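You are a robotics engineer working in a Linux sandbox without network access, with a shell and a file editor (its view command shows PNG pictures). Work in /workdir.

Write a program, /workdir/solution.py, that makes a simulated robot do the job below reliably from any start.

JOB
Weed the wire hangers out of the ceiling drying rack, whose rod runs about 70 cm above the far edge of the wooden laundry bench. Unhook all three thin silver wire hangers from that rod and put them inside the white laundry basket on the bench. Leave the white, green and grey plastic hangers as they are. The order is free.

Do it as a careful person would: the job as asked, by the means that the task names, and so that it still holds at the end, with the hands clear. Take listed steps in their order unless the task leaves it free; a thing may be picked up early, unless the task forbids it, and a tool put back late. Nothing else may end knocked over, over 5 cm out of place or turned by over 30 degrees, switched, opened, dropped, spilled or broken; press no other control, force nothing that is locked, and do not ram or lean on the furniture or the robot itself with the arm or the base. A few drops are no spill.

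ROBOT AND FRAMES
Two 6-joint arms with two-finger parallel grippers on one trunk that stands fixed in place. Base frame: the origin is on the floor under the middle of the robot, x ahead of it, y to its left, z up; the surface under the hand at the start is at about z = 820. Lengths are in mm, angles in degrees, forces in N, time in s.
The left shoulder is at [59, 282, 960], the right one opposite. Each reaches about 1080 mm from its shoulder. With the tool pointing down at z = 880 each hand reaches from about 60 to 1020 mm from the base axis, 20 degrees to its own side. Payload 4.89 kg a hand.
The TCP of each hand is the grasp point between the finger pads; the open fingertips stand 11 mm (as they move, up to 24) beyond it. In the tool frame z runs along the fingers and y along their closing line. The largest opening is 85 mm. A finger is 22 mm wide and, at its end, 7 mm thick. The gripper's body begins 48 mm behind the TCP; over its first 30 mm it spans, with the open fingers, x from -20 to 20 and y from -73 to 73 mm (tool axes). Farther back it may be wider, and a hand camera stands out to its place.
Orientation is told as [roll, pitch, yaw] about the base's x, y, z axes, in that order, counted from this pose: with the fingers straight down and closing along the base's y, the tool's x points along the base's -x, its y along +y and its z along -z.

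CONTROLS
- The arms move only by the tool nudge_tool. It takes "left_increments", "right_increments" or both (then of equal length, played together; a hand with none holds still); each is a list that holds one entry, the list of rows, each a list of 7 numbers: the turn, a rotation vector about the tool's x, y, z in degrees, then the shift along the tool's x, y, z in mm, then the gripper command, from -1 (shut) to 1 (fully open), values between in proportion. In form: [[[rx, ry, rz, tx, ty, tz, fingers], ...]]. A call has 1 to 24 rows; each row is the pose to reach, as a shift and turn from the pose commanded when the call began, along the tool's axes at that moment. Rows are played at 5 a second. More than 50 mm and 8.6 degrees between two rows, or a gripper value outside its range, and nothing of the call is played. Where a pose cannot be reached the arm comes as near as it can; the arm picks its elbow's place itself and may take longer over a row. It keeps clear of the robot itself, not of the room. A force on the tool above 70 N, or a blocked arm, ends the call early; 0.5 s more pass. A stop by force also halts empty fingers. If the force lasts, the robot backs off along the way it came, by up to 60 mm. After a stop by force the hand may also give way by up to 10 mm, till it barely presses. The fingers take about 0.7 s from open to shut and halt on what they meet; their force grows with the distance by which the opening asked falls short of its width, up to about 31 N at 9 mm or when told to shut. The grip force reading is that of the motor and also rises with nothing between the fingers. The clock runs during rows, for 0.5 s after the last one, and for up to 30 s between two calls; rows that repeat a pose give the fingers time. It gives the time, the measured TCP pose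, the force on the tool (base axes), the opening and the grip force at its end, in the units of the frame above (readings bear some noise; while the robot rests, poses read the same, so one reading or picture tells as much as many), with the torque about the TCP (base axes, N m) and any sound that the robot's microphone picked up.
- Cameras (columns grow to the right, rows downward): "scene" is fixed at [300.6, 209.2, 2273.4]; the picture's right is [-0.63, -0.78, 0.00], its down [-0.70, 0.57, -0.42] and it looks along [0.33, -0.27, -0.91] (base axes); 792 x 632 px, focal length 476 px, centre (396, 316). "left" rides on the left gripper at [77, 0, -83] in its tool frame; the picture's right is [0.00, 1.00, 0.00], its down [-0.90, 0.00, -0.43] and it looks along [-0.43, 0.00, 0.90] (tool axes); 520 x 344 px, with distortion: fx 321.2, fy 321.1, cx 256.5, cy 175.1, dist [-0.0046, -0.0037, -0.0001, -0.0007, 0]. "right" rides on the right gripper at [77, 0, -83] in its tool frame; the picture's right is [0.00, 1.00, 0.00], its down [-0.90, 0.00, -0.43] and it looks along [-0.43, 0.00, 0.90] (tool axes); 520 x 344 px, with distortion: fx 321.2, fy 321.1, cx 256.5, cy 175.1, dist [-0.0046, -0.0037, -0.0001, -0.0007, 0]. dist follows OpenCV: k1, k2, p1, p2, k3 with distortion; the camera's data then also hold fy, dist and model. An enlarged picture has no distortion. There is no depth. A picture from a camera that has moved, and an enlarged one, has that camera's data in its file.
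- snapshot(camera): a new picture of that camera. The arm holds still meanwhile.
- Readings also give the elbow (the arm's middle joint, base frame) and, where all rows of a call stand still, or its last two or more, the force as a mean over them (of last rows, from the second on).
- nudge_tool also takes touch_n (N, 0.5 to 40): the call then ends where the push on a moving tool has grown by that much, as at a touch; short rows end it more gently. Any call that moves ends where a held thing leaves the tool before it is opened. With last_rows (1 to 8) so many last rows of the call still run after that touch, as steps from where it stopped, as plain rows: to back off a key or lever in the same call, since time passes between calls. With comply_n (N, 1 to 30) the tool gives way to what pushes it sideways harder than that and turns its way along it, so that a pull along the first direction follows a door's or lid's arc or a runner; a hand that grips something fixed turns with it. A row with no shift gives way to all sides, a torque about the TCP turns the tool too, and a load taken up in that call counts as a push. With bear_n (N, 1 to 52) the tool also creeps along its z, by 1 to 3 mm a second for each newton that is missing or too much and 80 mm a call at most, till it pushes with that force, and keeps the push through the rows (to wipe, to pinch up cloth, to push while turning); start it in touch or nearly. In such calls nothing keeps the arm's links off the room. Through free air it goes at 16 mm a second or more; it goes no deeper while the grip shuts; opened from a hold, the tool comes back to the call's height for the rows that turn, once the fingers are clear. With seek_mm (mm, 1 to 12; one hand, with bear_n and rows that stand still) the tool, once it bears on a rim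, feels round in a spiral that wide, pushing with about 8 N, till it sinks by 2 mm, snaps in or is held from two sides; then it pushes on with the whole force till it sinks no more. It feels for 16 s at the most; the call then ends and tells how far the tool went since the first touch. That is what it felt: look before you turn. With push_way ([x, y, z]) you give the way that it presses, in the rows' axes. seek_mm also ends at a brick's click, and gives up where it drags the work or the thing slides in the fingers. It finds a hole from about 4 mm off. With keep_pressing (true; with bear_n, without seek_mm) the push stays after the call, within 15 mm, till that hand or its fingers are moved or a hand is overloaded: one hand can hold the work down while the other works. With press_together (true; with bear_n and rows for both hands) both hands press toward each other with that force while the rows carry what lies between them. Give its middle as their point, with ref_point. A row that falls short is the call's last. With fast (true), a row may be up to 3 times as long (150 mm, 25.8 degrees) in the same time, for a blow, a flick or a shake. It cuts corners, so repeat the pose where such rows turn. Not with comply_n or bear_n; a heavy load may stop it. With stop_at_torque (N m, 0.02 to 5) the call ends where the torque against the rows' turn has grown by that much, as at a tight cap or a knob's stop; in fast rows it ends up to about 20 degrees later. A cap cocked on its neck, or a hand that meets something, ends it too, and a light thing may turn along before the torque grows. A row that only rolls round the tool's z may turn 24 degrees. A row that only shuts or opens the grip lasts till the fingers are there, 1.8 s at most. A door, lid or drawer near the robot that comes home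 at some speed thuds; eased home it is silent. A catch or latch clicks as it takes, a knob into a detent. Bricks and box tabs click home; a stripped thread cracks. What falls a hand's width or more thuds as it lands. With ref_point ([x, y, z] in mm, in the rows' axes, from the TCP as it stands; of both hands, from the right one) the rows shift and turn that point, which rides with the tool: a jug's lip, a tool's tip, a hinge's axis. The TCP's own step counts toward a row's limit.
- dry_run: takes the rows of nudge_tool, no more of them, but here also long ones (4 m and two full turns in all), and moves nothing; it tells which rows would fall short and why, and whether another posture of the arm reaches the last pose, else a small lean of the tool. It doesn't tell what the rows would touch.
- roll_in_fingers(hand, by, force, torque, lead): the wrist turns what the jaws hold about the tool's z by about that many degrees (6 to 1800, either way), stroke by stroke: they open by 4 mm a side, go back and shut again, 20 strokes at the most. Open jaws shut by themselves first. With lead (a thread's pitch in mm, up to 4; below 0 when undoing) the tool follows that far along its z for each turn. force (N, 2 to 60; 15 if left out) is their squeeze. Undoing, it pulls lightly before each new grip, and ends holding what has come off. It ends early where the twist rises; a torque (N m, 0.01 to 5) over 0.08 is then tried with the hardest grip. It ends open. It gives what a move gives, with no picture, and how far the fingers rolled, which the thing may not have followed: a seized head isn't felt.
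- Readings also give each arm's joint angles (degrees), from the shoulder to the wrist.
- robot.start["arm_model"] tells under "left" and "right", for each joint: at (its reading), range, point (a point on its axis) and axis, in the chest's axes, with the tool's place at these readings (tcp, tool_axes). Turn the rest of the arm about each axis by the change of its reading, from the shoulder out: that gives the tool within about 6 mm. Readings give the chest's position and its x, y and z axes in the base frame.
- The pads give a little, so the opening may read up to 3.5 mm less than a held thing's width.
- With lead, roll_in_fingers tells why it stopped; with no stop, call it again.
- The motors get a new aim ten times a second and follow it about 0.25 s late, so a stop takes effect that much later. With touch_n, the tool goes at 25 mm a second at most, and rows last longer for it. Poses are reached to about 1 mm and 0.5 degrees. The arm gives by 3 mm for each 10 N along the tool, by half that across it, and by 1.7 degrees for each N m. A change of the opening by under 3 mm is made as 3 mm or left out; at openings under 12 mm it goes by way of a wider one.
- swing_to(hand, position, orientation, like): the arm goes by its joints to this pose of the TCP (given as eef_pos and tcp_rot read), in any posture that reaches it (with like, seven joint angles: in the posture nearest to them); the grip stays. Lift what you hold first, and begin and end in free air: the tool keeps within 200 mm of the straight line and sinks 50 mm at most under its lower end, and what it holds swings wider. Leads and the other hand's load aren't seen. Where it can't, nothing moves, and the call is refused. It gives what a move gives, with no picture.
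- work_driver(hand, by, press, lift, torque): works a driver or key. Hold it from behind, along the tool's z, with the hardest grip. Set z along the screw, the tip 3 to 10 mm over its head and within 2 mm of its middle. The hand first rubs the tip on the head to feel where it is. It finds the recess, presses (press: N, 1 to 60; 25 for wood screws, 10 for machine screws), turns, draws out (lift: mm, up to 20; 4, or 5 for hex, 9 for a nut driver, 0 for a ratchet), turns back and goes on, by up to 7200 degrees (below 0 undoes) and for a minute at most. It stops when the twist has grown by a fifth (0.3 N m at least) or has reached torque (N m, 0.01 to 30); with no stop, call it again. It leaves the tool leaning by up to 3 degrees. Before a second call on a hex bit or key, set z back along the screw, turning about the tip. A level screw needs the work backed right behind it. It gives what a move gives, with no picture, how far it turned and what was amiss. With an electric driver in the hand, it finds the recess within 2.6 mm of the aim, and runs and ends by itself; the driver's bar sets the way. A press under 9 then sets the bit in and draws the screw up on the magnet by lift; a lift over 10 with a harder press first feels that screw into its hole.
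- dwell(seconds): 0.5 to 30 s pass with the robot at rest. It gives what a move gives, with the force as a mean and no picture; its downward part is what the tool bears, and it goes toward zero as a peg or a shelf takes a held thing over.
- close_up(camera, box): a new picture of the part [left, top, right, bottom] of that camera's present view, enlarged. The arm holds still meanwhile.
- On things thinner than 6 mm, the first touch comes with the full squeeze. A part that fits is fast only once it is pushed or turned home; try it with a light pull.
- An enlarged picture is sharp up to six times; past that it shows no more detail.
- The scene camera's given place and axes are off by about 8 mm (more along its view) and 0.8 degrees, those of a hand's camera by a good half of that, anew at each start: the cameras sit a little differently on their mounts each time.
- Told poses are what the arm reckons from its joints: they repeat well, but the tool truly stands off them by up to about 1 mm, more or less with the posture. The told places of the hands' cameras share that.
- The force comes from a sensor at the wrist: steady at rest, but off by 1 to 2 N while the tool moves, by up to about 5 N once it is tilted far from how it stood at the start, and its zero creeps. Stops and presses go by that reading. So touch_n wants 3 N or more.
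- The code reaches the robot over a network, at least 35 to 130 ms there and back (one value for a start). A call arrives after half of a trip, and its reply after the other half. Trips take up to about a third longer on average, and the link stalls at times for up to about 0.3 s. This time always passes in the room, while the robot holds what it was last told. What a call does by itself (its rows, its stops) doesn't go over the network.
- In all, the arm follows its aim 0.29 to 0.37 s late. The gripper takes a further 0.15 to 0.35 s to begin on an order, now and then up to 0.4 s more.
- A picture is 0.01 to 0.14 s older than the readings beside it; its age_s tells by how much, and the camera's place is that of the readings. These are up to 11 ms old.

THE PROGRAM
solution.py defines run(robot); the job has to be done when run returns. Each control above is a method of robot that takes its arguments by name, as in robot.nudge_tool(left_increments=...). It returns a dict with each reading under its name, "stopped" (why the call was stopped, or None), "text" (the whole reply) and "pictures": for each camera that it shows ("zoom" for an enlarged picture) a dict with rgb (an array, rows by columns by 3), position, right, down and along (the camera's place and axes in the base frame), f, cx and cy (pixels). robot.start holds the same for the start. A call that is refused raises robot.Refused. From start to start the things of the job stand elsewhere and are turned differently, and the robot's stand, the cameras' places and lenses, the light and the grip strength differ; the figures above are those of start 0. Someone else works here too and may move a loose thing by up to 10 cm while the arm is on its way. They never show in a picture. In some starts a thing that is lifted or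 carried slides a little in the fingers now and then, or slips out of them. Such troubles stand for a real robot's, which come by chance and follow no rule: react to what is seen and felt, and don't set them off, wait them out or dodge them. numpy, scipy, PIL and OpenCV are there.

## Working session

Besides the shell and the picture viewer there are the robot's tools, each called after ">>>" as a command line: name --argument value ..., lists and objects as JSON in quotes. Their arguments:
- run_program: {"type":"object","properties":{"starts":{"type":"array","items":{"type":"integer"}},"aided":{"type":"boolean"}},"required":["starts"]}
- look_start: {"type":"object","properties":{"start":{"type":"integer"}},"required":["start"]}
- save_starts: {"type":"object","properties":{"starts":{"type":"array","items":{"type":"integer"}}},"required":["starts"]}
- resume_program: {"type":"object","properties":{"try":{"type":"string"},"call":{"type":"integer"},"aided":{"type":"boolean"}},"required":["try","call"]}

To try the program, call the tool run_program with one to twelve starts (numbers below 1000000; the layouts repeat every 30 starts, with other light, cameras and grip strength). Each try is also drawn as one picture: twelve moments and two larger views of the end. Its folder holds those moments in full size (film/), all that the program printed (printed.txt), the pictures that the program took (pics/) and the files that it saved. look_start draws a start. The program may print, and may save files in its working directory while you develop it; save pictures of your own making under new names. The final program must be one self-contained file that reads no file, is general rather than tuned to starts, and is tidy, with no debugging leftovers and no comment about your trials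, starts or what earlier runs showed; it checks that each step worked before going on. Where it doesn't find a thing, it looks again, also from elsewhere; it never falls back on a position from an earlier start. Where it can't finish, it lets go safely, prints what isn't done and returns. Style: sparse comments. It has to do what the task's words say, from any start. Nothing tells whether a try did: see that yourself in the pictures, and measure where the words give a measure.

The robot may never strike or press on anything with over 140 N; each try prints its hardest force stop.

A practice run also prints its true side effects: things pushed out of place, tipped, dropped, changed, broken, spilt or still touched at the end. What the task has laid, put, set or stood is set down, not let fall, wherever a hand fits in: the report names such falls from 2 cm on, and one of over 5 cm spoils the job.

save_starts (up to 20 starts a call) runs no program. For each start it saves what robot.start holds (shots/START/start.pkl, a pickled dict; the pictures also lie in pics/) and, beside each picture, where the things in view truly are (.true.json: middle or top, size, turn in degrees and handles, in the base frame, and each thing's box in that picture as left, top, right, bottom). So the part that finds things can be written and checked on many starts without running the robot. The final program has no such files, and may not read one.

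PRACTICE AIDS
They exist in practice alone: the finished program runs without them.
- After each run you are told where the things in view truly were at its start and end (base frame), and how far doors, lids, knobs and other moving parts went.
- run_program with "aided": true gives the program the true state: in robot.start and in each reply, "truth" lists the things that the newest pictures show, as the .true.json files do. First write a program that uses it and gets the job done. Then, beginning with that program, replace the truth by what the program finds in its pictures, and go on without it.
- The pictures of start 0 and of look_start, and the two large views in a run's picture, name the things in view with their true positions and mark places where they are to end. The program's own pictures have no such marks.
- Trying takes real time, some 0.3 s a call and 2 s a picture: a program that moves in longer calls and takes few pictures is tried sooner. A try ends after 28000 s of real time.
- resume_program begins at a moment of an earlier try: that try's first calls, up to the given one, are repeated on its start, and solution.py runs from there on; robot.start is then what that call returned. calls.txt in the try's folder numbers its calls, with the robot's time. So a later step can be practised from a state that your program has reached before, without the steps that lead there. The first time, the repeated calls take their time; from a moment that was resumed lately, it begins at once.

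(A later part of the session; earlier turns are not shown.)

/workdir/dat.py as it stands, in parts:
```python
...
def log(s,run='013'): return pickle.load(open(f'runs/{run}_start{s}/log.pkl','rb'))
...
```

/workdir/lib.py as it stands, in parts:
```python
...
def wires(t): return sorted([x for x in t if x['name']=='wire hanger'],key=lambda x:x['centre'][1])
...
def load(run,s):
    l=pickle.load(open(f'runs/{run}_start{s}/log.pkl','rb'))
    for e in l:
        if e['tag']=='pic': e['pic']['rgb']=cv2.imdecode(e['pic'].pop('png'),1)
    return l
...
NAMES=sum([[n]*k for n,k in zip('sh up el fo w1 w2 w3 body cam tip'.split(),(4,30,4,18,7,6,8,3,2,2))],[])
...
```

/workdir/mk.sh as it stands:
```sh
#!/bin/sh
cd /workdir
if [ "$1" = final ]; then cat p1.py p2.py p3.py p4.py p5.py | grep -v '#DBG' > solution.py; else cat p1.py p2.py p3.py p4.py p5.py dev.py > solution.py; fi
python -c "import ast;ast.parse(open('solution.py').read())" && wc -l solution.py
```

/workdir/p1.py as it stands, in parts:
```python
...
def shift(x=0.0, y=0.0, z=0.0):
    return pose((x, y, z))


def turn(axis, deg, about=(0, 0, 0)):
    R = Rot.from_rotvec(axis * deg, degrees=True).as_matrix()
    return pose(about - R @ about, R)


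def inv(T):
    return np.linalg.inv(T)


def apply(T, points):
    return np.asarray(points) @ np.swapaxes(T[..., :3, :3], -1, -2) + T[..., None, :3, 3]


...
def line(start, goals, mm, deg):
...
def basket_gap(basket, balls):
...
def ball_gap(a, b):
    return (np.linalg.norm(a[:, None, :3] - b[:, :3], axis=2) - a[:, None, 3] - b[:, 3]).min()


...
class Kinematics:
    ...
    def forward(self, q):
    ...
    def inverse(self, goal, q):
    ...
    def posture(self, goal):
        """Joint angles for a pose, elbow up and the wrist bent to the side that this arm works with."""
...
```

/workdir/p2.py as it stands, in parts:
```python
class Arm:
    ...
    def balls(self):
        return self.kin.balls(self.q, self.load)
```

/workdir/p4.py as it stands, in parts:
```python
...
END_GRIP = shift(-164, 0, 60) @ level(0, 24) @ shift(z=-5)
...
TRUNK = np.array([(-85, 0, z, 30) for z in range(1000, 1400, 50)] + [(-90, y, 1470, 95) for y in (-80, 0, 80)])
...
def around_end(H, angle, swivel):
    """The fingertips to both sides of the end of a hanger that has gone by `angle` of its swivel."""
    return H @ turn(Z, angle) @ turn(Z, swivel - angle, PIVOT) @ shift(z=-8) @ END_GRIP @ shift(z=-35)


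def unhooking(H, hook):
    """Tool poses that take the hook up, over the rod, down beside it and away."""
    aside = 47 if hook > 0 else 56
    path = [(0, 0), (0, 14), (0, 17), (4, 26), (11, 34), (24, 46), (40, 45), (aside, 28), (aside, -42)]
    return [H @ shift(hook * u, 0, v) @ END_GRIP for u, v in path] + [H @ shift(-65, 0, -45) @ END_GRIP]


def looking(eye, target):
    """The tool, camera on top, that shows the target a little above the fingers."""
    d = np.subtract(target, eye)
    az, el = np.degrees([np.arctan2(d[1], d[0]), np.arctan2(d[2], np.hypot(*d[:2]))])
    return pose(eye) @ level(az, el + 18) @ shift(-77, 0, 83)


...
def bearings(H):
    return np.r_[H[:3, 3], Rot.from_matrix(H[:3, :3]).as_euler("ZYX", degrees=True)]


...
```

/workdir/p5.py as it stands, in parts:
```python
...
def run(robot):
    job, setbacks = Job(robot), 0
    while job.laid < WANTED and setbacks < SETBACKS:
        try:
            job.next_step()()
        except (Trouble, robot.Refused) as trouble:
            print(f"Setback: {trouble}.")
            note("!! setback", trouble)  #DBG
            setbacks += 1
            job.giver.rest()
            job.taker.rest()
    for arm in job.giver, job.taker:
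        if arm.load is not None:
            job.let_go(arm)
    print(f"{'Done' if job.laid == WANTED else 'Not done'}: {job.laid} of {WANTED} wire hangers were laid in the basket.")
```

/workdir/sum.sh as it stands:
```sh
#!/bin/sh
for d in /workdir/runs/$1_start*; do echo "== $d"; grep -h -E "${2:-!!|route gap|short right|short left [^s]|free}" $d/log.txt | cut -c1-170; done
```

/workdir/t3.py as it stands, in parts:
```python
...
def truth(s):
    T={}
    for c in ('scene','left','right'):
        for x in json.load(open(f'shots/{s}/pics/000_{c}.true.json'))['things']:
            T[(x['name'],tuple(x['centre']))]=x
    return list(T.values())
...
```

>>> run_program --starts '[1,10,15,19,0,7]' --aided true

```text
start 1: the program crashed; ended at 153 s after 80 calls; force stops 0; side effects: none; picture: runs/023_start1/film.png
truly, at the start (base frame, mm): wire hanger middle [940.0, -397.0, 1409.0], turned 4.0 degrees; laundry basket middle [357.0, -420.0, 955.0], turned 89.0 degrees; wire hanger middle [940.0, -310.0, 1409.0], turned 163.0 degrees; wire hanger middle [940.0, -241.0, 1409.0], turned -17.0 degrees; plastic hanger middle [592.0, 415.0, 823.0], turned -90.0 degrees; plastic hanger middle [940.0, 289.0, 1410.0], turned 3.0 degrees; sponge middle [300.0, 300.0, 836.0]
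truly, at the end (base frame, mm): wire hanger middle [329.0, -396.0, 826.0], turned 84.0 degrees; laundry basket middle [356.0, -420.0, 955.0], turned 89.0 degrees; wire hanger middle [940.0, -310.0, 1409.0], turned 163.0 degrees; wire hanger middle [940.0, -241.0, 1409.0], turned -17.0 degrees; peg jaw middle [615.0, -560.0, 825.0], turned to -0.0 degrees (shut 0.0, open 16.0); clothes peg middle [609.0, -566.0, 825.0], turned -15.0 degrees; clothes peg middle [692.0, -519.0, 825.0], turned -70.0 degrees; peg jaw middle [700.0, -521.0, 825.0], turned to -0.0 degrees (shut 0.0, open 16.0)
truly, parts that move: right rack extension slides from -190 (shut) to 120 (open) mm: 0 at the start, 0 to 0 on the way, 0 at the end; peg jaw turns from 0 (shut) to 16 (open) degrees: -0 at the start, -0 to -0 on the way, -0 at the end; peg jaw turns from 0 (shut) to 16 (open) degrees: -0 at the start, -0 to -0 on the way, -0 at the end
Setback: the left arm was stopped on its way.
Setback: the left arm has no free way to the basket.
Setback: the left arm has no free way to the basket.
Setback: the left arm has no free way to the basket.
Setback: the left arm has no free way to the basket.
Setback: the left arm has no free way to the basket.
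Setback: the left arm has no free way to the basket.
Setback: the left arm has no free way to the basket.
Not done: 0 of 3 wire hangers were laid in the basket.
Traceback (most recent call last):
  File "solution.py", line 983, in run
    pickle.dump(LOG, open('log.pkl', 'wb')); open('log.txt', 'w').write('\n'.join(TXT) + '\n')
    ~~~~~~~~~~~^^^^^^^^^^^^^^^^^^^^^^^^^^^^
_pickle.PicklingError: Can't pickle <class '<run_path>.Trouble'>: import of module '<run_path>' failed

start 10: the program ran to its end; ended at 361 s after 149 calls; force stops 0; side effects: none; picture: runs/023_start10/film.png
truly, at the start (base frame, mm): wire hanger middle [940.0, -297.0, 1409.0], turned 4.0 degrees; laundry basket middle [344.0, -250.0, 955.0], turned -90.0 degrees; wire hanger middle [940.0, -210.0, 1409.0], turned 163.0 degrees; wire hanger middle [940.0, -141.0, 1409.0], turned -17.0 degrees; plastic hanger middle [940.0, 289.0, 1410.0], turned -175.0 degrees
truly, at the end (base frame, mm): wire hanger middle [324.0, -247.0, 826.0], turned 89.0 degrees; laundry basket middle [352.0, -253.0, 955.0], turned -89.0 degrees; wire hanger middle [332.0, -257.0, 830.0], turned -92.0 degrees; wire hanger middle [343.0, -255.0, 834.0], turned 88.0 degrees
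truly, parts that move: right rack extension slides from -190 (shut) to 120 (open) mm: 0 at the start, 0 to 0 on the way, 0 at the end; peg jaw turns from 0 (shut) to 16 (open) degrees: -0 at the start, -0 to -0 on the way, -0 at the end; peg jaw turns from 0 (shut) to 16 (open) degrees: -0 at the start, -0 to -0 on the way, -0 at the end; peg jaw turns from 0 (shut) to 16 (open) degrees: -0 at the start, -0 to -0 on the way, -0 at the end; peg jaw turns from 0 (shut) to 16 (open) degrees: -0 at the start, -0 to -0 on the way, -0 at the end; peg jaw turns from 0 (shut) to 16 (open) degrees: -0 at the start, -0 to -0 on the way, -0 at the end; peg jaw turns from 0 (shut) to 16 (open) degrees: -0 at the start, -0 to -0 on the way, -0 at the end; peg jaw turns from 0 (shut) to 16 (open) degrees: -0 at the start, -0 to -0 on the way, -0 at the end
Done: 3 of 3 wire hangers were laid in the basket.

start 15: the program ran to its end; ended at 329 s after 136 calls; force stops 0; side effects: none; picture: runs/023_start15/film.png
truly, at the start (base frame, mm): wire hanger middle [940.0, -297.0, 1409.0], turned 4.0 degrees; laundry basket middle [336.0, -110.0, 955.0], turned 92.0 degrees; wire hanger middle [940.0, -210.0, 1409.0], turned 163.0 degrees; wire hanger middle [940.0, -141.0, 1409.0], turned -17.0 degrees; plastic hanger middle [940.0, 289.0, 1410.0], turned -175.0 degrees
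truly, at the end (base frame, mm): wire hanger middle [360.0, -120.0, 826.0], turned -82.0 degrees; laundry basket middle [336.0, -110.0, 955.0], turned 92.0 degrees; wire hanger middle [355.0, -111.0, 830.0], turned 94.0 degrees; wire hanger middle [347.0, -114.0, 834.0], turned -86.0 degrees
truly, parts that move: right rack extension slides from -190 (shut) to 120 (open) mm: 0 at the start, 0 to 0 on the way, 0 at the end; peg jaw turns from 0 (shut) to 16 (open) degrees: -0 at the start, -0 to -0 on the way, -0 at the end; peg jaw turns from 0 (shut) to 16 (open) degrees: -0 at the start, -0 to -0 on the way, -0 at the end; peg jaw turns from 0 (shut) to 16 (open) degrees: -0 at the start, -0 to -0 on the way, -0 at the end; peg jaw turns from 0 (shut) to 16 (open) degrees: -0 at the start, -0 to -0 on the way, -0 at the end; peg jaw turns from 0 (shut) to 16 (open) degrees: -0 at the start, -0 to -0 on the way, -0 at the end; peg jaw turns from 0 (shut) to 16 (open) degrees: -0 at the start, -0 to -0 on the way, -0 at the end; drying rack slides from 0 (shut) to 850 (open) mm: -0 at the start, -0 to -0 on the way, -0 at the end
Done: 3 of 3 wire hangers were laid in the basket.

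start 19: the program ran to its end; ended at 364 s after 143 calls; force stops 0; side effects: none; picture: runs/023_start19/film.png
truly, at the start (base frame, mm): wire hanger middle [940.0, -297.0, 1409.0], turned 4.0 degrees; laundry basket middle [342.0, -250.0, 955.0], turned -90.0 degrees; wire hanger middle [940.0, -210.0, 1409.0], turned 163.0 degrees; wire hanger middle [940.0, -141.0, 1409.0], turned -17.0 degrees; plastic hanger middle [940.0, 289.0, 1410.0], turned -175.0 degrees
truly, at the end (base frame, mm): wire hanger middle [318.0, -253.0, 826.0], turned 87.0 degrees; laundry basket middle [342.0, -250.0, 955.0], turned -90.0 degrees; wire hanger middle [321.0, -257.0, 830.0], turned -93.0 degrees; wire hanger middle [331.0, -255.0, 834.0], turned 87.0 degrees
truly, parts that move: right rack extension slides from -190 (shut) to 120 (open) mm: 0 at the start, 0 to 0 on the way, 0 at the end; peg jaw turns from 0 (shut) to 16 (open) degrees: -0 at the start, -0 to -0 on the way, -0 at the end; peg jaw turns from 0 (shut) to 16 (open) degrees: -0 at the start, -0 to -0 on the way, -0 at the end; peg jaw turns from 0 (shut) to 16 (open) degrees: -0 at the start, -0 to -0 on the way, -0 at the end; peg jaw turns from 0 (shut) to 16 (open) degrees: -0 at the start, -0 to -0 on the way, -0 at the end; peg jaw turns from 0 (shut) to 16 (open) degrees: -0 at the start, -0 to -0 on the way, -0 at the end; peg jaw turns from 0 (shut) to 16 (open) degrees: -0 at the start, -0 to -0 on the way, -0 at the end; peg jaw turns from 0 (shut) to 16 (open) degrees: -0 at the start, -0 to -0 on the way, -0 at the end
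Done: 3 of 3 wire hangers were laid in the basket.

start 0: the program crashed; ended at 338 s after 141 calls; force stops 0; side effects: none; picture: runs/023_start0/film.png
truly, at the start (base frame, mm): wire hanger middle [940.0, -297.0, 1409.0], turned 4.0 degrees; laundry basket middle [530.0, -51.0, 955.0], turned -12.0 degrees; wire hanger middle [940.0, -210.0, 1409.0], turned 163.0 degrees; wire hanger middle [940.0, -141.0, 1409.0], turned -17.0 degrees; plastic hanger middle [940.0, 289.0, 1410.0], turned -175.0 degrees
truly, at the end (base frame, mm): wire hanger middle [519.0, -70.0, 826.0], turned 169.0 degrees; laundry basket middle [530.0, -51.0, 955.0], turned -13.0 degrees; wire hanger middle [523.0, -68.0, 830.0], turned -11.0 degrees; wire hanger middle [524.0, -61.0, 834.0], turned 167.0 degrees; plastic hanger middle [940.0, 21.0, 1405.0], turned 167.0 degrees; plastic hanger middle [940.0, 43.0, 1410.0], turned -12.0 degrees; plastic hanger middle [940.0, 0.0, 1410.0], turned -15.0 degrees; plastic hanger middle [940.0, -21.0, 1410.0], turned -16.0 degrees; plastic hanger middle [940.0, 102.0, 1410.0], turned -1.0 degrees
truly, parts that move: right rack extension slides from -190 (shut) to 120 (open) mm: 0 at the start, 0 to 0 on the way, 0 at the end; peg jaw turns from 0 (shut) to 16 (open) degrees: -0 at the start, -0 to -0 on the way, -0 at the end; peg jaw turns from 0 (shut) to 16 (open) degrees: -0 at the start, -0 to -0 on the way, -0 at the end; peg jaw turns from 0 (shut) to 16 (open) degrees: -0 at the start, -0 to -0 on the way, -0 at the end; peg jaw turns from 0 (shut) to 16 (open) degrees: -0 at the start, -0 to -0 on the way, -0 at the end; peg jaw turns from 0 (shut) to 16 (open) degrees: -0 at the start, -0 to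 -0 on the way, -0 at the end; peg jaw turns from 0 (shut) to 16 (open) degrees: -0 at the start, -0 to -0 on the way, -0 at the end; drying rack slides from 0 (shut) to 850 (open) mm: -0 at the start, -0 to -0 on the way, -0 at the end
Setback: the right arm was stopped on its way.
Done: 3 of 3 wire hangers were laid in the basket.
Traceback (most recent call last):
  File "solution.py", line 983, in run
    pickle.dump(LOG, open('log.pkl', 'wb')); open('log.txt', 'w').write('\n'.join(TXT) + '\n')
    ~~~~~~~~~~~^^^^^^^^^^^^^^^^^^^^^^^^^^^^
_pickle.PicklingError: Can't pickle <class '<run_path>.Trouble'>: import of module '<run_path>' failed

start 7: the program ran to its end; ended at 322 s after 138 calls; force stops 0; side effects: none; picture: runs/023_start7/film.png
truly, at the start (base frame, mm): wire hanger middle [940.0, -397.0, 1409.0], turned 4.0 degrees; laundry basket middle [352.0, -135.0, 955.0], turned 83.0 degrees; wire hanger middle [940.0, -310.0, 1409.0], turned 163.0 degrees; wire hanger middle [940.0, -241.0, 1409.0], turned -17.0 degrees; plastic hanger middle [592.0, 415.0, 823.0], turned -90.0 degrees; plastic hanger middle [940.0, 289.0, 1410.0], turned 3.0 degrees
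truly, at the end (base frame, mm): wire hanger middle [380.0, -145.0, 826.0], turned -89.0 degrees; laundry basket middle [356.0, -135.0, 955.0], turned 84.0 degrees; wire hanger middle [369.0, -149.0, 830.0], turned 94.0 degrees; wire hanger middle [366.0, -143.0, 834.0], turned -92.0 degrees
truly, parts that move: right rack extension slides from -190 (shut) to 120 (open) mm: 0 at the start, 0 to 0 on the way, 0 at the end; peg jaw turns from 0 (shut) to 16 (open) degrees: -0 at the start, -0 to -0 on the way, -0 at the end; peg jaw turns from 0 (shut) to 16 (open) degrees: -0 at the start, -0 to -0 on the way, -0 at the end; peg jaw turns from 0 (shut) to 16 (open) degrees: -0 at the start, -0 to -0 on the way, -0 at the end; peg jaw turns from 0 (shut) to 16 (open) degrees: -0 at the start, -0 to -0 on the way, -0 at the end; peg jaw turns from 0 (shut) to 16 (open) degrees: -0 at the start, -0 to -0 on the way, -0 at the end; peg jaw turns from 0 (shut) to 16 (open) degrees: -0 at the start, -0 to -0 on the way, -0 at the end; drying rack slides from 0 (shut) to 850 (open) mm: -0 at the start, -0 to -0 on the way, -0 at the end
Done: 3 of 3 wire hangers were laid in the basket.
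```

```bash
cd /workdir && sed -i 's/note("!! setback", trouble)/note("!! setback", str(trouble))/' p5.py && ./mk.sh && ./sum.sh 023 '!!|settle|short right|grip|flat|carry' 2>/dev/null | cut -c1-200; tail -42 runs/023_start1/calls.txt | tr '\n' ';'; ls runs/023_start1/pics | tr '\n' ' '
```

```text
983 solution.py
== /workdir/runs/023_start0
== /workdir/runs/023_start1
== /workdir/runs/023_start10
 12   27.5 settle right [5.9 1.1] [6.2 1.1] [  41.1    7.3    0.    85.3   38.9 -148.   -32.4] ["right hand out of reach, approached as far as the arm can: row 5 (row 5: 
 16   40.7 !! ['the right upper arm leant on something, up to 4 N']
 28   69.4 grip 4.0 err [ 0.2  0.9 -2.7] 0.8 1 [1299.0, 1519.0]
 45  105.2 carry 48 60
 55  138.6 flat 28 53.1 err [ 0.7 -0.2  3.6] 0.6 82 [823.0, 856.0]
 64  157.2 settle right [5.7 1.3] [5.9 1.3] [  41.1    7.5    0.    84.7   38.2 -148.2  -31.7] ["right hand out of reach, approached as far as the arm can: row 5 (row 5: 
 74  179.1 grip 4.0 err [-0.   0.9 -2.5] 0.8 1 [1298.0, 1520.0]
 90  210.7 carry 46 59
100  244.4 flat 26 53.1 err [-7.2 -8.2  3.9] -5.4 89 [823.0, 874.0]
109  262.8 settle right [5.5 1.1] [5.7 1.2] [  41.1    7.6    0.    84.8   38.6 -148.2  -31.8] ["right hand out of reach, approached as far as the arm can: row 5 (row 5: 
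119  286.5 grip 4.0 err [ 3.2  1.9 -2.3] 0.1 1 [1299.0, 1519.0]
136  322.2 carry 45 59
146  356.0 flat 29 53.1 err [-6.2 -3.3  3.2] -3.4 84 [829.0, 857.0]
== /workdir/runs/023_start15
 12   29.7 settle right [5.4 0.7] [5.6 0.7] [  41.1    7.4    0.    85.4   39.7 -148.   -32.4] ["right hand out of reach, approached as far as the arm can: row 5 (row 5: 
 22   59.4 grip 4.0 err [-0.7  1.6  2.3] 0.2 1 [1299.0, 1519.0]
 39   97.2 carry 54 24
 47  122.6 flat 27 53.2 err [ 8.5 -3.4  2.6] 6.5 85 [821.0, 866.0]
 55  138.2 settle right [5.1 0.9] [5.6 0.9] [  41.     7.5    0.    85.1   39.2 -147.9  -32.1] ["right hand out of reach, approached as far as the arm can: row 5 (row 5: 
 65  161.6 grip 4.0 err [-0.   0.1  2. ] 0.8 1 [1299.0, 1520.0]
 81  195.1 carry 54 24
 89  220.3 flat 27 53.2 err [ 2.4 -0.4  2.4] 1.5 83 [824.0, 856.0]
 97  235.6 settle right [5.9 0.9] [6.3 0.9] [  40.9    7.6    0.    85.    39.  -147.8  -32. ] ["right hand out of reach, approached as far as the arm can: row 5 (row 5: 
107  258.4 grip 4.0 err [-0.   0.5  1.9] -0.1 0 [1299.0, 1519.0]
124  297.9 settle right [4.  0.6] [4.3 0.5] [  4.7 -27.8   0.   60.6  12.6 -91.4  -4. ] []
125  297.9 carry 56 24
133  323.9 flat 30 53.2 err [ 3.2 -4.3  2.9] 2.5 85 [828.0, 859.0]
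== /workdir/runs/023_start19
 12   28.8 settle right [6.6 1.5] [7.  1.5] [  41.2    7.5    0.    84.5   37.8 -148.4  -31.4] ["right hand out of reach, approached as far as the arm can: row 5 (row 5: 
 22   58.8 grip 3.9 err [ 2.3  0.7 -0. ] 0.2 1 [1299.0, 1519.0]
 39   96.8 carry 49 60
 49  131.7 flat 27 53.1 err [-3.2  0.8  3.8] -2.2 83 [823.0, 855.0]
 58  151.4 settle right [6.7 1.3] [6.9 1.4] [  41.     7.5    0.    84.6   37.8 -148.   -31.5] ["right hand out of reach, approached as far as the arm can: row 5 (row 5: 
 68  173.7 grip 3.9 err [ 2.3  0.5 -0.2] 0.1 1 [1299.0, 1519.0]
 84  207.1 carry 48 59
 94  241.2 flat 41 52.5 err [-2.4 14.7  9.1] -3.0 90 [824.0, 828.0]
103  260.8 settle right [4.3 0.8] [4.8 0.8] [  41.1    7.4    0.    85.5   39.8 -147.9  -32.7] ["right hand out of reach, approached as far as the arm can: row 5 (row 5: 
113  284.8 grip 3.9 err [-0.3  0.9  0.1] 0.0 0 [1299.0, 1519.0]
130  323.1 carry 49 59
140  357.9 flat 29 53.1 err [-4.5 -3.4  2.6] -3.0 84 [829.0, 857.0]
== /workdir/runs/023_start7
 12   28.9 settle right [8.4 1.5] [8.7 1.5] [  41.     7.5    0.    84.3   37.3 -148.3  -31.7] ["right hand out of reach, approached as far as the arm can: row 5 (row 5: 
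 22   56.0 grip 4.1 err [1.1 1.3 0.2] 0.1 1 [1299.0, 1519.0]
 23   61.6 !! ['the right upper arm leant on something, up to 4 N']
 39   93.6 carry 65 25
 48  119.5 flat 41 52.7 err [  8.  -14.2   4.3] 7.2 85 [821.0, 887.0]
 56  134.5 settle right [6.6 1.2] [6.8 1.1] [  41.1    7.6    0.    84.7   38.5 -148.2  -31.9] ["right hand out of reach, approached as far as the arm can: row 5 (row 5: 
 66  157.9 grip 4.1 err [ 0.2 -1.   1.4] -0.0 0 [1299.0, 1519.0]
 82  190.1 carry 64 25
 91  215.7 flat 29 52.0 err [11.5 -0.3  2.7] 10.2 84 [825.0, 855.0]
 99  231.0 settle right [6.1 0.9] [6.1 0.9] [  41.1    7.4    0.    85.2   39.5 -148.   -32.9] ["right hand out of reach, approached as far as the arm can: row 5 (row 5: 
109  253.3 grip 4.1 err [ 0.2 -0.3  0.3] 0.0 0 [1299.0, 1519.0]
126  291.1 carry 48 25
135  316.8 flat 30 53.0 err [ 5.4 -4.2  3.7] 4.2 84 [828.0, 860.0]
39 90.8 s snapshot;40 97.1 s nudge_tool;41 102.7 s nudge_tool;42 106.2 s nudge_tool;43 106.2 s snapshot;44 110.6 s nudge_tool;45 112.0 s dwell;46 112.9 s nudge_tool;47 114.2 s dwell;48 115.6 s dwell;49 116.9 s dwell;50 117.8 s nudge_tool;51 117.9 s snapshot;52 119.6 s dwell;53 120.9 s dwell;54 121.9 s nudge_tool;55 121.9 s snapshot;56 123.7 s dwell;57 125.0 s dwell;58 125.9 s nudge_tool;59 126.0 s snapshot;60 127.7 s dwell;61 129.1 s dwell;62 130.0 s nudge_tool;63 130.0 s snapshot;64 131.8 s dwell;65 133.1 s dwell;66 134.0 s nudge_tool;67 134.1 s snapshot;68 135.9 s dwell;69 137.3 s dwell;70 138.2 s nudge_tool;71 138.2 s snapshot;72 139.9 s dwell;73 141.2 s dwell;74 142.2 s nudge_tool;75 142.2 s snapshot;76 143.8 s dwell;77 145.1 s dwell;78 148.2 s nudge_tool;79 149.9 s nudge_tool;80 153.1 s nudge_tool;000_left.json 000_left.png 000_right.json 000_right.png 000_scene.json 000_scene.png 002_right.json 002_right.png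 004_left.json 004_left.png 005_scene.json 005_scene.png 012_right.json 012_right.png 016_right.json 016_right.png 018_right.json 018_right.png 022_right.json 022_right.png 027_right.json 027_right.png 038_left.json 038_left.png 040_left.json 040_left.png 042_left.json 042_left.png 050_left.json 050_left.png 056_left.json 056_left.png 066_left.json 066_left.png 070_left.json 070_left.png 075_left.json 075_left.png 079_left.json 079_left.png 084_left.json 084_left.png 088_left.json 088_left.png 093_left.json 093_left.png 
```

>>> run_program --starts '[1,0]' --aided true

```text
start 1: the program ran to its end; ended at 381 s after 178 calls; force stops 0; side effects: none; picture: runs/024_start1/film.png
truly, at the start (base frame, mm): wire hanger middle [940.0, -397.0, 1409.0], turned 4.0 degrees; laundry basket middle [357.0, -420.0, 955.0], turned 89.0 degrees; wire hanger middle [940.0, -310.0, 1409.0], turned 163.0 degrees; wire hanger middle [940.0, -241.0, 1409.0], turned -17.0 degrees; plastic hanger middle [592.0, 415.0, 823.0], turned -90.0 degrees; plastic hanger middle [940.0, 289.0, 1410.0], turned 3.0 degrees; sponge middle [300.0, 300.0, 836.0]
truly, at the end (base frame, mm): wire hanger middle [330.0, -400.0, 826.0], turned 86.0 degrees; laundry basket middle [357.0, -417.0, 955.0], turned 89.0 degrees; wire hanger middle [341.0, -405.0, 830.0], turned -93.0 degrees; wire hanger middle [338.0, -404.0, 834.0], turned 87.0 degrees; peg jaw middle [615.0, -560.0, 825.0], turned to -0.0 degrees (shut 0.0, open 16.0); clothes peg middle [609.0, -566.0, 825.0], turned -15.0 degrees; clothes peg middle [692.0, -519.0, 825.0], turned -70.0 degrees; peg jaw middle [700.0, -521.0, 825.0], turned to -0.0 degrees (shut 0.0, open 16.0)
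truly, parts that move: right rack extension slides from -190 (shut) to 120 (open) mm: 0 at the start, 0 to 0 on the way, 0 at the end; peg jaw turns from 0 (shut) to 16 (open) degrees: -0 at the start, -0 to -0 on the way, -0 at the end; peg jaw turns from 0 (shut) to 16 (open) degrees: -0 at the start, -0 to -0 on the way, -0 at the end; peg jaw turns from 0 (shut) to 16 (open) degrees: -0 at the start, -0 to -0 on the way, -0 at the end; peg jaw turns from 0 (shut) to 16 (open) degrees: -0 at the start, -0 to -0 on the way, -0 at the end; peg jaw turns from 0 (shut) to 16 (open) degrees: -0 at the start, -0 to -0 on the way, -0 at the end; peg jaw turns from 0 (shut) to 16 (open) degrees: -0 at the start, -0 to -0 on the way, -0 at the end; drying rack slides from 0 (shut) to 850 (open) mm: -0 at the start, -0 to -0 on the way, -0 at the end
Setback: the left arm was stopped on its way.
Setback: the left arm has no free way to the basket.
Setback: the left arm has no free way to the basket.
Setback: the left arm has no free way to the basket.
Setback: the left arm has no free way to the basket.
Setback: the left arm has no free way to the basket.
Setback: the left arm has no free way to the basket.
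Setback: the left arm has no free way to the basket.
Not done: 2 of 3 wire hangers were laid in the basket.

start 0: the program ran to its end; ended at 335 s after 143 calls; force stops 0; side effects: none; picture: runs/024_start0/film.png
truly, at the start (base frame, mm): wire hanger middle [940.0, -297.0, 1409.0], turned 4.0 degrees; laundry basket middle [530.0, -51.0, 955.0], turned -12.0 degrees; wire hanger middle [940.0, -210.0, 1409.0], turned 163.0 degrees; wire hanger middle [940.0, -141.0, 1409.0], turned -17.0 degrees; plastic hanger middle [940.0, 289.0, 1410.0], turned -175.0 degrees
truly, at the end (base frame, mm): wire hanger middle [520.0, -74.0, 826.0], turned 168.0 degrees; laundry basket middle [530.0, -51.0, 955.0], turned -13.0 degrees; wire hanger middle [526.0, -68.0, 830.0], turned -13.0 degrees; wire hanger middle [526.0, -59.0, 834.0], turned 168.0 degrees; plastic hanger middle [940.0, 21.0, 1405.0], turned 167.0 degrees; plastic hanger middle [940.0, 43.0, 1410.0], turned -12.0 degrees; plastic hanger middle [940.0, 0.0, 1410.0], turned -15.0 degrees; plastic hanger middle [940.0, -21.0, 1410.0], turned -16.0 degrees; plastic hanger middle [940.0, 102.0, 1410.0], turned -1.0 degrees
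truly, parts that move: right rack extension slides from -190 (shut) to 120 (open) mm: 0 at the start, 0 to 0 on the way, 0 at the end; peg jaw turns from 0 (shut) to 16 (open) degrees: -0 at the start, -0 to -0 on the way, -0 at the end; peg jaw turns from 0 (shut) to 16 (open) degrees: -0 at the start, -0 to -0 on the way, -0 at the end; peg jaw turns from 0 (shut) to 16 (open) degrees: -0 at the start, -0 to -0 on the way, -0 at the end; peg jaw turns from 0 (shut) to 16 (open) degrees: -0 at the start, -0 to -0 on the way, -0 at the end; peg jaw turns from 0 (shut) to 16 (open) degrees: -0 at the start, -0 to -0 on the way, -0 at the end; peg jaw turns from 0 (shut) to 16 (open) degrees: -0 at the start, -0 to -0 on the way, -0 at the end; drying rack slides from 0 (shut) to 850 (open) mm: -0 at the start, -0 to -0 on the way, -0 at the end
Setback: the right arm was stopped on its way.
Done: 3 of 3 wire hangers were laid in the basket.
```

```bash
cd /workdir && ./sum.sh 024 '!!|settle|short right|short left [^s]|flat' | head -0; for s in 0 1; do grep -E '!!|settle|short right|short left [^s]|flat|down' runs/024_start$s/log.txt | awk '!seen[$3$4$5$6$7$8]++' | cut -c1-520; done; sed -n 1,16p runs/023_start10/log.txt | cut -c1-200;  sed -n 8,22p runs/023_start10/calls.txt | tr '\n' ';'
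```

```text
 12   27.3 settle right [6.9 1.2] [7.1 1.2] [  41.1    7.4    0.    84.9   38.3 -147.9  -31.6] ["right hand out of reach, approached as far as the arm can: row 5 (row 5: the arm would meet the robot's body; short by 7.0 mm and 1.0 degrees)"]
 44  109.2 down 0 [82.  -7.   4.7] rise -1
 48  118.9 flat 26 53.2 err [ 1.3 -0.2  3.7] 1.6 83 [823.0, 857.0]
 56  136.3 settle right [7.3 1.3] [7.2 1.3] [  41.1    7.6    0.    84.5   38.  -148.2  -31.6] ["right hand out of reach, approached as far as the arm can: row 5 (row 5: the arm would meet the robot's body; short by 7.0 mm and 1.0 degrees)"]
 70  170.6 settle right [18.3  3.9] [18.6  3.9] [  46.2   10.6    0.    90.8   66.4 -162.5  -53.3] ["right hand out of reach, approached as far as the arm can: row 10 (row 10: the arm would meet the robot's body; short by 18.0 mm and 4.0 degrees)"]
 70  170.6 short right None 19 4 [-1.5, -0.3, -2.6]
 70  170.6 !! setback the right arm was stopped on its way
 90  213.3 down 2 [82.   0.  -3.9] rise 3
 94  223.0 flat 29 53.2 err [-1.7 -2.1  4.2] -0.4 86 [823.0, 861.0]
102  238.7 settle right [5.1 0.8] [5.6 0.8] [  41.     7.4    0.    85.3   39.5 -147.9  -32.6] ["right hand out of reach, approached as far as the arm can: row 5 (row 5: the arm would meet the robot's body; short by 6.0 mm and 1.0 degrees)"]
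129  298.5 settle right [3.4 0.4] [3.2 0.4] [  3.4 -28.6   0.   61.2  12.8 -91.   -3.3] []
135  318.7 down 0 [82.   0.   4.8] rise 0
139  328.4 flat 30 53.2 err [-1.1 -5.5  1.6] 0.6 85 [828.0, 863.0]
142  334.9 settle left [3.1 0.3] [3.6 0.3] [ 37.5  19.3   0.   38.9  61.1 111.6 -64. ] []
 12   26.2 settle right [7.  1.3] [7.2 1.4] [  41.     7.4    0.    84.7   37.8 -148.1  -31.9] ["right hand out of reach, approached as far as the arm can: row 5 (row 5: the arm would meet the robot's body; short by 7.0 mm and 1.0 degrees)"]
 39   90.2 settle right [3.9 0.3] [3.8 0.3] [  2.5 -28.9   0.   61.3  12.5 -91.1  -2.4] []
 46  116.0 down 1 [66.   0.   5.4] rise -1
 50  124.7 flat 79 53.2 err [  0.3 -30.1  -1. ] -0.0 66 [823.0, 916.0]
 59  143.6 settle right [7.1 1.1] [7.4 1.2] [  41.     7.4    0.    84.8   38.3 -148.   -31.9] ["right hand out of reach, approached as far as the arm can: row 5 (row 5: the arm would meet the robot's body; short by 7.0 mm and 1.0 degrees)"]
 97  233.0 down 1 [66  0  0] rise -2
101  241.4 flat 77 52.8 err [ 1.  14.   3.7] -3.1 90 [824.0, 828.0]
110  260.1 settle right [6.4 1.1] [6.7 1.2] [  41.2    7.4    0.    85.    38.6 -148.1  -32.2] ["right hand out of reach, approached as far as the arm can: row 5 (row 5: the arm would meet the robot's body; short by 6.0 mm and 1.0 degrees)"]
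143  339.2 settle left [19.1  2.3] [19.4  2.4] [  63.4   66.4    0.     2.6   79.9  113.4 -120. ] ['left hand out of reach, approached as far as the arm can: row 12 (row 12: joint 3 at its end (1 is at the shoulder); short by 19.0 mm and 2.0 degrees)']
143  339.2 short left None 19 2 [0.6, 0.4, 0.5]
145  341.5 settle left [313.2  32.5] [312.8  32.4] [  63.6   66.5    0.     1.2   78.7  113.4 -119.8] ['left hand out of reach, approached as far as the arm can: row 1 (row 1: joint 3 at its end (1 is at the shoulder); short by 20.0 mm and 0.0 degrees)']
145  341.5 short left None 313 32 [0.3, 0.0, 0.0]
145  341.5 !! setback the left arm was stopped on its way
149  345.1 !! setback the left arm has no free way to the basket
  5    5.2 basket search [57. 44. 24. 31. 46. 28.] err [2.8 0.2] -0.1
 12   27.5 settle right [5.9 1.1] [6.2 1.1] [  41.1    7.3    0.    85.3   38.9 -148.   -32.4] ["right hand out of reach, approached as far as the arm can: row 5 (row 5: the arm would meet the robot's
 15   29.7 rod [1142. 1506.] [(-121, 0.23), (-109, 0.13), (-210, 0.24), (-225, 0.18), (-185, 0.17), (-120, 0.14), (-241, 0.14), (12, 0.14)]
 15   29.7 rod [ 938. 1504.] [(-139, 0.57), (-295, 0.58), (-208, 0.51), (-164, 0.17), (-137, 0.18), (-76, 0.19), (-106, 0.19), (-137, 0.18)]
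 15   29.7 neck 0.59 err [-0.7 -1.4 -2.3] -0.1 0 [1299.0, 1519.0]
 15   29.7 neck 1.75 err [ 1.1 -1.6 -3.3] -0.5 0 [1299.0, 1519.0]
 15   29.7 neck -1.52 err [ 0.5 -1.3 -3.2] -0.2 0 [1299.0, 1519.0]
 15   29.7 route gap right -13.004928108518072 -15.992410830648112
 16   40.7 !! ['the right upper arm leant on something, up to 4 N']
 21   45.3 rod [1142. 1506.] [(-283, 0.12), (-282, 0.13), (-211, 0.15), (-238, 0.12), (-281, 0.12), (-261, 0.12), (-181, 0.16), (-210, 0.13)]
 21   45.3 lay [-1. -0.] [  46.7   18.2    0.    22.    82.   -14.     0.  -128.9]
 21   45.3 meeting [ 430.   80. 1215.   45.   12.   -0.] 28 [ 13.6  -2.1   0.   61.2  68.8  70.7 152.2]
 21   45.3 swivel 13.813843802025232 -21
 24   61.0 pre 0.59 err [-0.7 -1.1 -2.7] -0.2 0 [1299.0, 1519.0]
 28   69.4 grip 4.0 err [ 0.2  0.9 -2.7] 0.8 1 [1299.0, 1519.0]
 31   83.3 retreat [22, 22, 22, 22, 22]
8 20.9 s nudge_tool;9 24.4 s nudge_tool;10 24.4 s snapshot;11 26.2 s nudge_tool;12 27.5 s dwell;13 27.7 s snapshot;14 29.7 s nudge_tool;15 29.8 s snapshot;16 40.7 s nudge_tool;17 40.8 s snapshot;18 43.1 s nudge_tool;19 43.2 s snapshot;20 45.3 s nudge_tool;21 45.3 s snapshot;22 59.5 s nudge_tool;
```

```bash
cd /workdir && cat > u7.py <<'E'
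from lib import *
import glob
d=pickle.load(open(f'shots/0/start.pkl','rb'));K=Kinematics(d,'right');KL=Kinematics(d,'left')
N=np.array(NAMES)
def tab(K,q):
    b=K.balls(np.array(q,float));return {a+'-'+c:round(ball_gap(b[N==a],b[N==c])) for a in ('w3','body','cam') for c in ('up','fo','w1')}
for q in ([41.1,7.4,0,84.9,38.3,-147.9,-31.6],[41,7.4,0,85.3,39.5,-147.9,-32.6],[46.2,10.6,0,90.8,66.4,-162.5,-53.3]): print(tab(K,q))
rows=[]
for f in glob.glob('runs/02[034]*/log.pkl'):
    try: l=pickle.load(open(f,'rb'))
    except: continue
    for e in l:
        if e['tag']=='pic':
            for s,k in (('right',K),('left',KL)):
                q=e['r'][s+'_joint angles'];t=tab(k,q);rows.append((min(t['cam-fo'],t['body-fo'],t['w3-fo']),s,q,t))
rows.sort(key=first);seen=set()
for r in rows:
    key=tuple(np.round(np.array(r[2])/12))
    if key not in seen: seen.add(key);print(r)
    if len(seen)>12: break
E
python u7.py
```

```text
{'w3-up': 363, 'w3-fo': 19, 'w3-w1': 8, 'body-up': 447, 'body-fo': 23, 'body-w1': 24, 'cam-up': 436, 'cam-fo': 23, 'cam-w1': 30}
{'w3-up': 364, 'w3-fo': 19, 'w3-w1': 8, 'body-up': 447, 'body-fo': 22, 'body-w1': 23, 'cam-up': 436, 'cam-fo': 24, 'cam-w1': 31}
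{'w3-up': 392, 'w3-fo': 6, 'w3-w1': 8, 'body-up': 423, 'body-fo': 1, 'body-w1': -3, 'cam-up': 427, 'cam-fo': 14, 'cam-w1': 24}
(-20, 'right', [46.8, 17.2, 0.0, 44.4, -20.2, -157.7, -7.7], {'w3-up': 273, 'w3-fo': 10, 'w3-w1': 8, 'body-up': 366, 'body-fo': 26, 'body-w1': 25, 'cam-up': 370, 'cam-fo': -20, 'cam-w1': -10})
(18, 'right', [41.2, 7.5, 0.0, 84.9, 38.5, -148.3, -31.9], {'w3-up': 363, 'w3-fo': 18, 'w3-w1': 8, 'body-up': 446, 'body-fo': 22, 'body-w1': 23, 'cam-up': 435, 'cam-fo': 22, 'cam-w1': 30})
(26, 'right', [41.8, 20.7, 0.0, 72.1, 43.2, -141.5, -33.7], {'w3-up': 370, 'w3-fo': 26, 'w3-w1': 8, 'body-up': 457, 'body-fo': 31, 'body-w1': 35, 'cam-up': 442, 'cam-fo': 36, 'cam-w1': 40})
(31, 'right', [36.2, 13.8, 0.0, 80.5, 40.7, -136.9, -28.4], {'w3-up': 366, 'w3-fo': 31, 'w3-w1': 8, 'body-up': 466, 'body-fo': 40, 'body-w1': 46, 'cam-up': 443, 'cam-fo': 40, 'cam-w1': 43})
(31, 'right', [36.2, 13.6, 0.0, 81.1, 42.0, -136.5, -29.1], {'w3-up': 367, 'w3-fo': 31, 'w3-w1': 8, 'body-up': 466, 'body-fo': 40, 'body-w1': 46, 'cam-up': 443, 'cam-fo': 41, 'cam-w1': 44})
(32, 'right', [27.7, 15.8, 0.0, 29.8, -53.5, -126.3, 4.9], {'w3-up': 217, 'w3-fo': 32, 'w3-w1': 8, 'body-up': 362, 'body-fo': 72, 'body-w1': 81, 'cam-up': 354, 'cam-fo': 32, 'cam-w1': 37})
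(32, 'right', [27.7, 15.6, 0.0, 30.2, -53.1, -126.0, 5.1], {'w3-up': 217, 'w3-fo': 33, 'w3-w1': 8, 'body-up': 364, 'body-fo': 72, 'body-w1': 82, 'cam-up': 355, 'cam-fo': 32, 'cam-w1': 38})
(32, 'right', [27.7, 13.2, 0.0, 36.2, -47.9, -126.3, 4.5], {'w3-up': 223, 'w3-fo': 36, 'w3-w1': 8, 'body-up': 376, 'body-fo': 72, 'body-w1': 81, 'cam-up': 365, 'cam-fo': 32, 'cam-w1': 38})
(32, 'right', [27.7, 15.9, 0.0, 29.6, -53.5, -126.0, 5.6], {'w3-up': 217, 'w3-fo': 33, 'w3-w1': 8, 'body-up': 363, 'body-fo': 73, 'body-w1': 82, 'cam-up': 355, 'cam-fo': 32, 'cam-w1': 37})
(33, 'right', [33.3, 36.0, 0.0, 44.6, 24.8, -134.8, -26.0], {'w3-up': 343, 'w3-fo': 33, 'w3-w1': 8, 'body-up': 467, 'body-fo': 44, 'body-w1': 51, 'cam-up': 445, 'cam-fo': 42, 'cam-w1': 44})
(35, 'left', [36.1, 25.3, 0.0, 78.2, 93.9, 114.3, -64.3], {'w3-up': 402, 'w3-fo': 51, 'w3-w1': 8, 'body-up': 417, 'body-fo': 109, 'body-w1': 106, 'cam-up': 416, 'cam-fo': 35, 'cam-w1': 45})
(35, 'left', [35.6, 25.8, 0.0, 77.6, 92.3, 114.1, -64.4], {'w3-up': 403, 'w3-fo': 51, 'w3-w1': 8, 'body-up': 413, 'body-fo': 109, 'body-w1': 106, 'cam-up': 414, 'cam-fo': 35, 'cam-w1': 45})
(36, 'left', [36.3, 26.8, 0.0, 76.0, 91.2, 113.5, -63.9], {'w3-up': 403, 'w3-fo': 52, 'w3-w1': 8, 'body-up': 412, 'body-fo': 110, 'body-w1': 107, 'cam-up': 412, 'cam-fo': 36, 'cam-w1': 46})
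```

```bash
cd /workdir && cat > u7.py <<'E'
from lib import *
d=pickle.load(open(f'shots/0/start.pkl','rb'));K=Kinematics(d,'right');KL=Kinematics(d,'left')
N=np.array(NAMES)
a,b=looking((500,-150,1590),(900,-210,1410)),looking((470,-30,1400),(900,-210,1410))
q=K.posture(a)
for T in line(a,[b],40,7): q=K.inverse(T,q);print(q)
l=load('024',0)
H=[e['H'] for e in l if e['tag']=='pre'][1];sw=[e['args'] for e in l if e['tag']=='swivel'];print(sw,bearings(H))
for back in (115,100,70,0): print(back,K.posture(shift(-back)@around_end(H,0,sw[1][1])))
for q in ([41.1,7.4,0,84.9,38.3,-147.9,-31.6],[46.2,10.6,0,90.8,66.4,-162.5,-53.3],[46.8, 17.2, 0.0, 44.4, -20.2, -157.7, -7.7]):
    q=np.array(q);T,p,ax=K.forward(q);b=K.balls(q);print('elbow',p[3],'w1',p[4],'w2',p[5],'tcp',T[:3,3],'cam',apply(T,[(77,0,-83)])[0],'trunk',round(ball_gap(b,TRUNK)), 'w1 in tool',apply(inv(T),p[[4]])[0],'elbow in tool',apply(inv(T),p[[3]])[0])
E
python u7.py; grep -n "settle" runs/023_start10/log.txt | head -3 | cut -c1-150
```

```text
[  31.4    9.2    0.    50.3  -31.8 -132.7    0.4]
[  34.7    7.3    0.    61.   -15.5 -138.7   -5.4]
[  37.4    6.4    0.    70.3    2.1 -143.4  -13.3]
[  39.6    6.4    0.    78.8   21.7 -146.6  -23. ]
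[  41.4    7.8    0.    86.4   42.7 -148.1  -34.1]
[[99.72600797673178, 0], [106.52913748964733, 0], [110.99700068614351, 0]] [ 938.  -210.1 1329.   -16.8   -0.2   -0. ]
115 [  26.8    3.7    0.    91.4   37.  -129.   -21.4]
100 [  26.     5.3    0.    89.6   36.4 -128.3  -20.9]
70 [  24.5    8.6    0.    85.8   35.3 -127.1  -19.9]
0 [  21.6   16.6    0.    75.7   32.2 -124.5  -18.1]
elbow [  96.8 -378.6 1381.5] w1 [ 391.9 -121.1 1365.7] w2 [ 308.4  -25.4 1365.7] tcp [ 565.9  -72.9 1360.4] cam [ 470.5  -34.4 1407.7] trunk 73 w1 in tool [  49.8  109.9 -134.5] elbow in tool [ 120.2  459.1 -297.9]
elbow [ 109.2 -358.6 1377.8] w1 [ 375.1  -81.2 1300.2] w2 [ 283.4    6.6 1300.3] tcp [ 535.6  -63.9 1302.5] cam [ 452.5   -9.4 1356.7] trunk 67 w1 in tool [  29.1  103.  -120.9] elbow in tool [ 123.8  480.4 -168.1]
elbow [ 141.1 -323.5 1366. ] w1 [ 377.1  -72.1 1552.4] w2 [ 284.5   14.9 1552.4] tcp [ 519.7  -61.7 1466.6] cam [ 438.6  -30.3 1538.9] trunk 63 w1 in tool [  92.6   61.2 -124.5] elbow in tool [ -87.1  380.3 -264.1]
2: 12   27.5 settle right [5.9 1.1] [6.2 1.1] [  41.1    7.3    0.    85.3   38.9 -148.   -32.4] ["right hand out of reach, approached as far as the a
29: 64  157.2 settle right [5.7 1.3] [5.9 1.3] [  41.1    7.5    0.    84.7   38.2 -148.2  -31.7] ["right hand out of reach, approached as far as the 
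51:109  262.8 settle right [5.5 1.1] [5.7 1.2] [  41.1    7.6    0.    84.8   38.6 -148.2  -31.8] ["right hand out of reach, approached as far as the 
```

```bash
cd /workdir && cat > u8.py <<'E'
from lib import *
from t3 import truth
d=pickle.load(open(f'shots/0/start.pkl','rb'));K=Kinematics(d,'right')
Bs=[];ys=[]
for s in range(30):
    t=truth(s);b=[x for x in t if 'laundry' in x['name']][0];Bs.append(shift(*b['centre'][:2])@turn(Z,b['yaw']));ys.append([w['centre'][1] for w in wires(t)])
print([y[-1] if y else None for y in ys])
for x in (450,500,540):
  print('x',x)
  for z in (1620,1560,1500,1400,1320,1260):
    row=[]
    for y in (-400,-330,-260,-190,-120,-60,0):
        q=K.posture(looking((x,y,z),(900,-210,1410)))
        if q is None: row.append('      none     ');continue
        b=K.balls(q);row.append(f'{min(basket_gap(B,b) for B in Bs):4.0f}/{q[5]:4.0f}/{q[3]:3.0f} |')
    print(z,*row)
for y in (-141,-91,-41,0):
    H=shift(940,y,1326)@turn(Z,-17);print(y,K.posture(shift(-115)@around_end(H,0,0)),K.posture(H@END_GRIP),K.posture(unhooking(H,1)[7]))
E
python u8.py
```

```text
[-141.0, -241.0, -141.0, -141.0, -41.0, -141.0, -141.0, -241.0, -141.0, -41.0, -141.0, -241.0, -41.0, -141.0, -241.0, -141.0, -241.0, -41.0, -41.0, -141.0, -241.0, -141.0, -141.0, -91.0, -141.0, -41.0, -241.0, -41.0, -41.0, -41.0]
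x 450
1620  -71/ -23/ 53 |  -25/ -52/ 54 |   41/ -86/ 50 |   42/-115/ 40 |   42/-137/ 20 |       none            none     
1560  -70/ -25/ 74 |  -21/ -53/ 74 |   41/ -86/ 71 |   42/-114/ 64 |   42/-137/ 53 |   42/-152/ 39 |       none     
1500  -65/ -28/ 91 |  -17/ -55/ 90 |   41/ -86/ 87 |   42/-113/ 81 |   42/-135/ 73 |   42/-150/ 64 |   42/-161/ 56 |
1400  -54/ -37/115 |   -8/ -60/112 |   42/ -86/109 |   42/-111/104 |   42/-130/ 98 |   42/-143/ 91 |   42/-153/ 86 |
1320  -44/ -45/129 |   -1/ -65/127 |   42/ -87/123 |   34/-108/118 |   42/-125/112 |   42/-136/106 |   36/-145/100 |
1260  -38/ -51/138 |  -33/ -68/135 |   15/ -87/131 |  -34/-106/126 |  -10/-121/119 |    8/-131/113 |  -37/-139/106 |
x 500
1620  -60/ -28/ 44 |  -16/ -54/ 45 |   28/ -84/ 41 |   42/-112/ 28 |       none            none            none     
1560  -56/ -29/ 67 |  -13/ -54/ 68 |   40/ -84/ 64 |   42/-112/ 57 |   42/-135/ 44 |   42/-150/ 25 |       none     
1500  -52/ -31/ 86 |   -9/ -56/ 85 |   40/ -84/ 82 |   42/-111/ 76 |   42/-133/ 67 |   42/-149/ 56 |   42/-161/ 46 |
1400  -42/ -39/110 |   -2/ -61/108 |   41/ -85/105 |   42/-109/100 |   42/-129/ 93 |   42/-142/ 86 |   42/-152/ 80 |
1320  -33/ -47/124 |    5/ -65/121 |   42/ -86/118 |   31/-106/113 |   42/-123/107 |   42/-135/101 |   34/-144/ 94 |
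1260  -41/ -53/131 |  -37/ -69/129 |    3/ -86/125 |  -37/-104/120 |   -9/-119/114 |    6/-129/108 |  -40/-137/101 |
x 540
1620       none       -26/ -54/ 36 |    9/ -83/ 30 |       none            none            none            none     
1560  -48/ -30/ 60 |   -9/ -54/ 61 |   34/ -83/ 58 |   42/-110/ 50 |   42/-134/ 34 |       none            none     
1500  -44/ -32/ 80 |   -6/ -55/ 80 |   39/ -83/ 77 |   42/-110/ 71 |   42/-133/ 60 |   42/-149/ 49 |   42/-161/ 35 |
1400  -34/ -40/105 |    2/ -60/104 |   40/ -84/101 |   42/-107/ 95 |   42/-128/ 88 |   42/-142/ 81 |   42/-152/ 75 |
1320  -26/ -48/119 |    8/ -65/117 |   41/ -85/113 |   28/-105/109 |   42/-122/102 |   42/-134/ 96 |   32/-143/ 90 |
1260  -43/ -54/126 |  -39/ -69/123 |   -6/ -86/120 |  -40/-102/115 |   -8/-117/109 |   -8/-128/103 |  -41/-136/ 96 |
-141 [  33.7   10.3    0.    84.6   39.9 -135.   -26.4] [  25.7   25.7    0.    60.1   27.1 -128.3  -20.6] [  22.9   31.4    0.    47.3   18.8 -125.9  -18.8]
-91 [  38.    15.1    0.    79.    41.9 -138.4  -30.1] [  29.6   30.5    0.    53.2   26.6 -131.6  -23.3] [  26.8   36.7    0.    38.8   17.2 -129.2  -21.3]
-41 [  41.7   20.3    0.    72.5   43.5 -141.3  -33.8] [  33.2   36.1    0.    44.4   25.4 -134.6  -26.1] [  30.4   43.8    0.    26.9   13.9 -132.2  -23.8]
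0 [  44.5   24.8    0.    66.5   44.4 -143.4  -36.8] [  36.    41.7    0.    35.3   23.5 -136.8  -28.3] None
```

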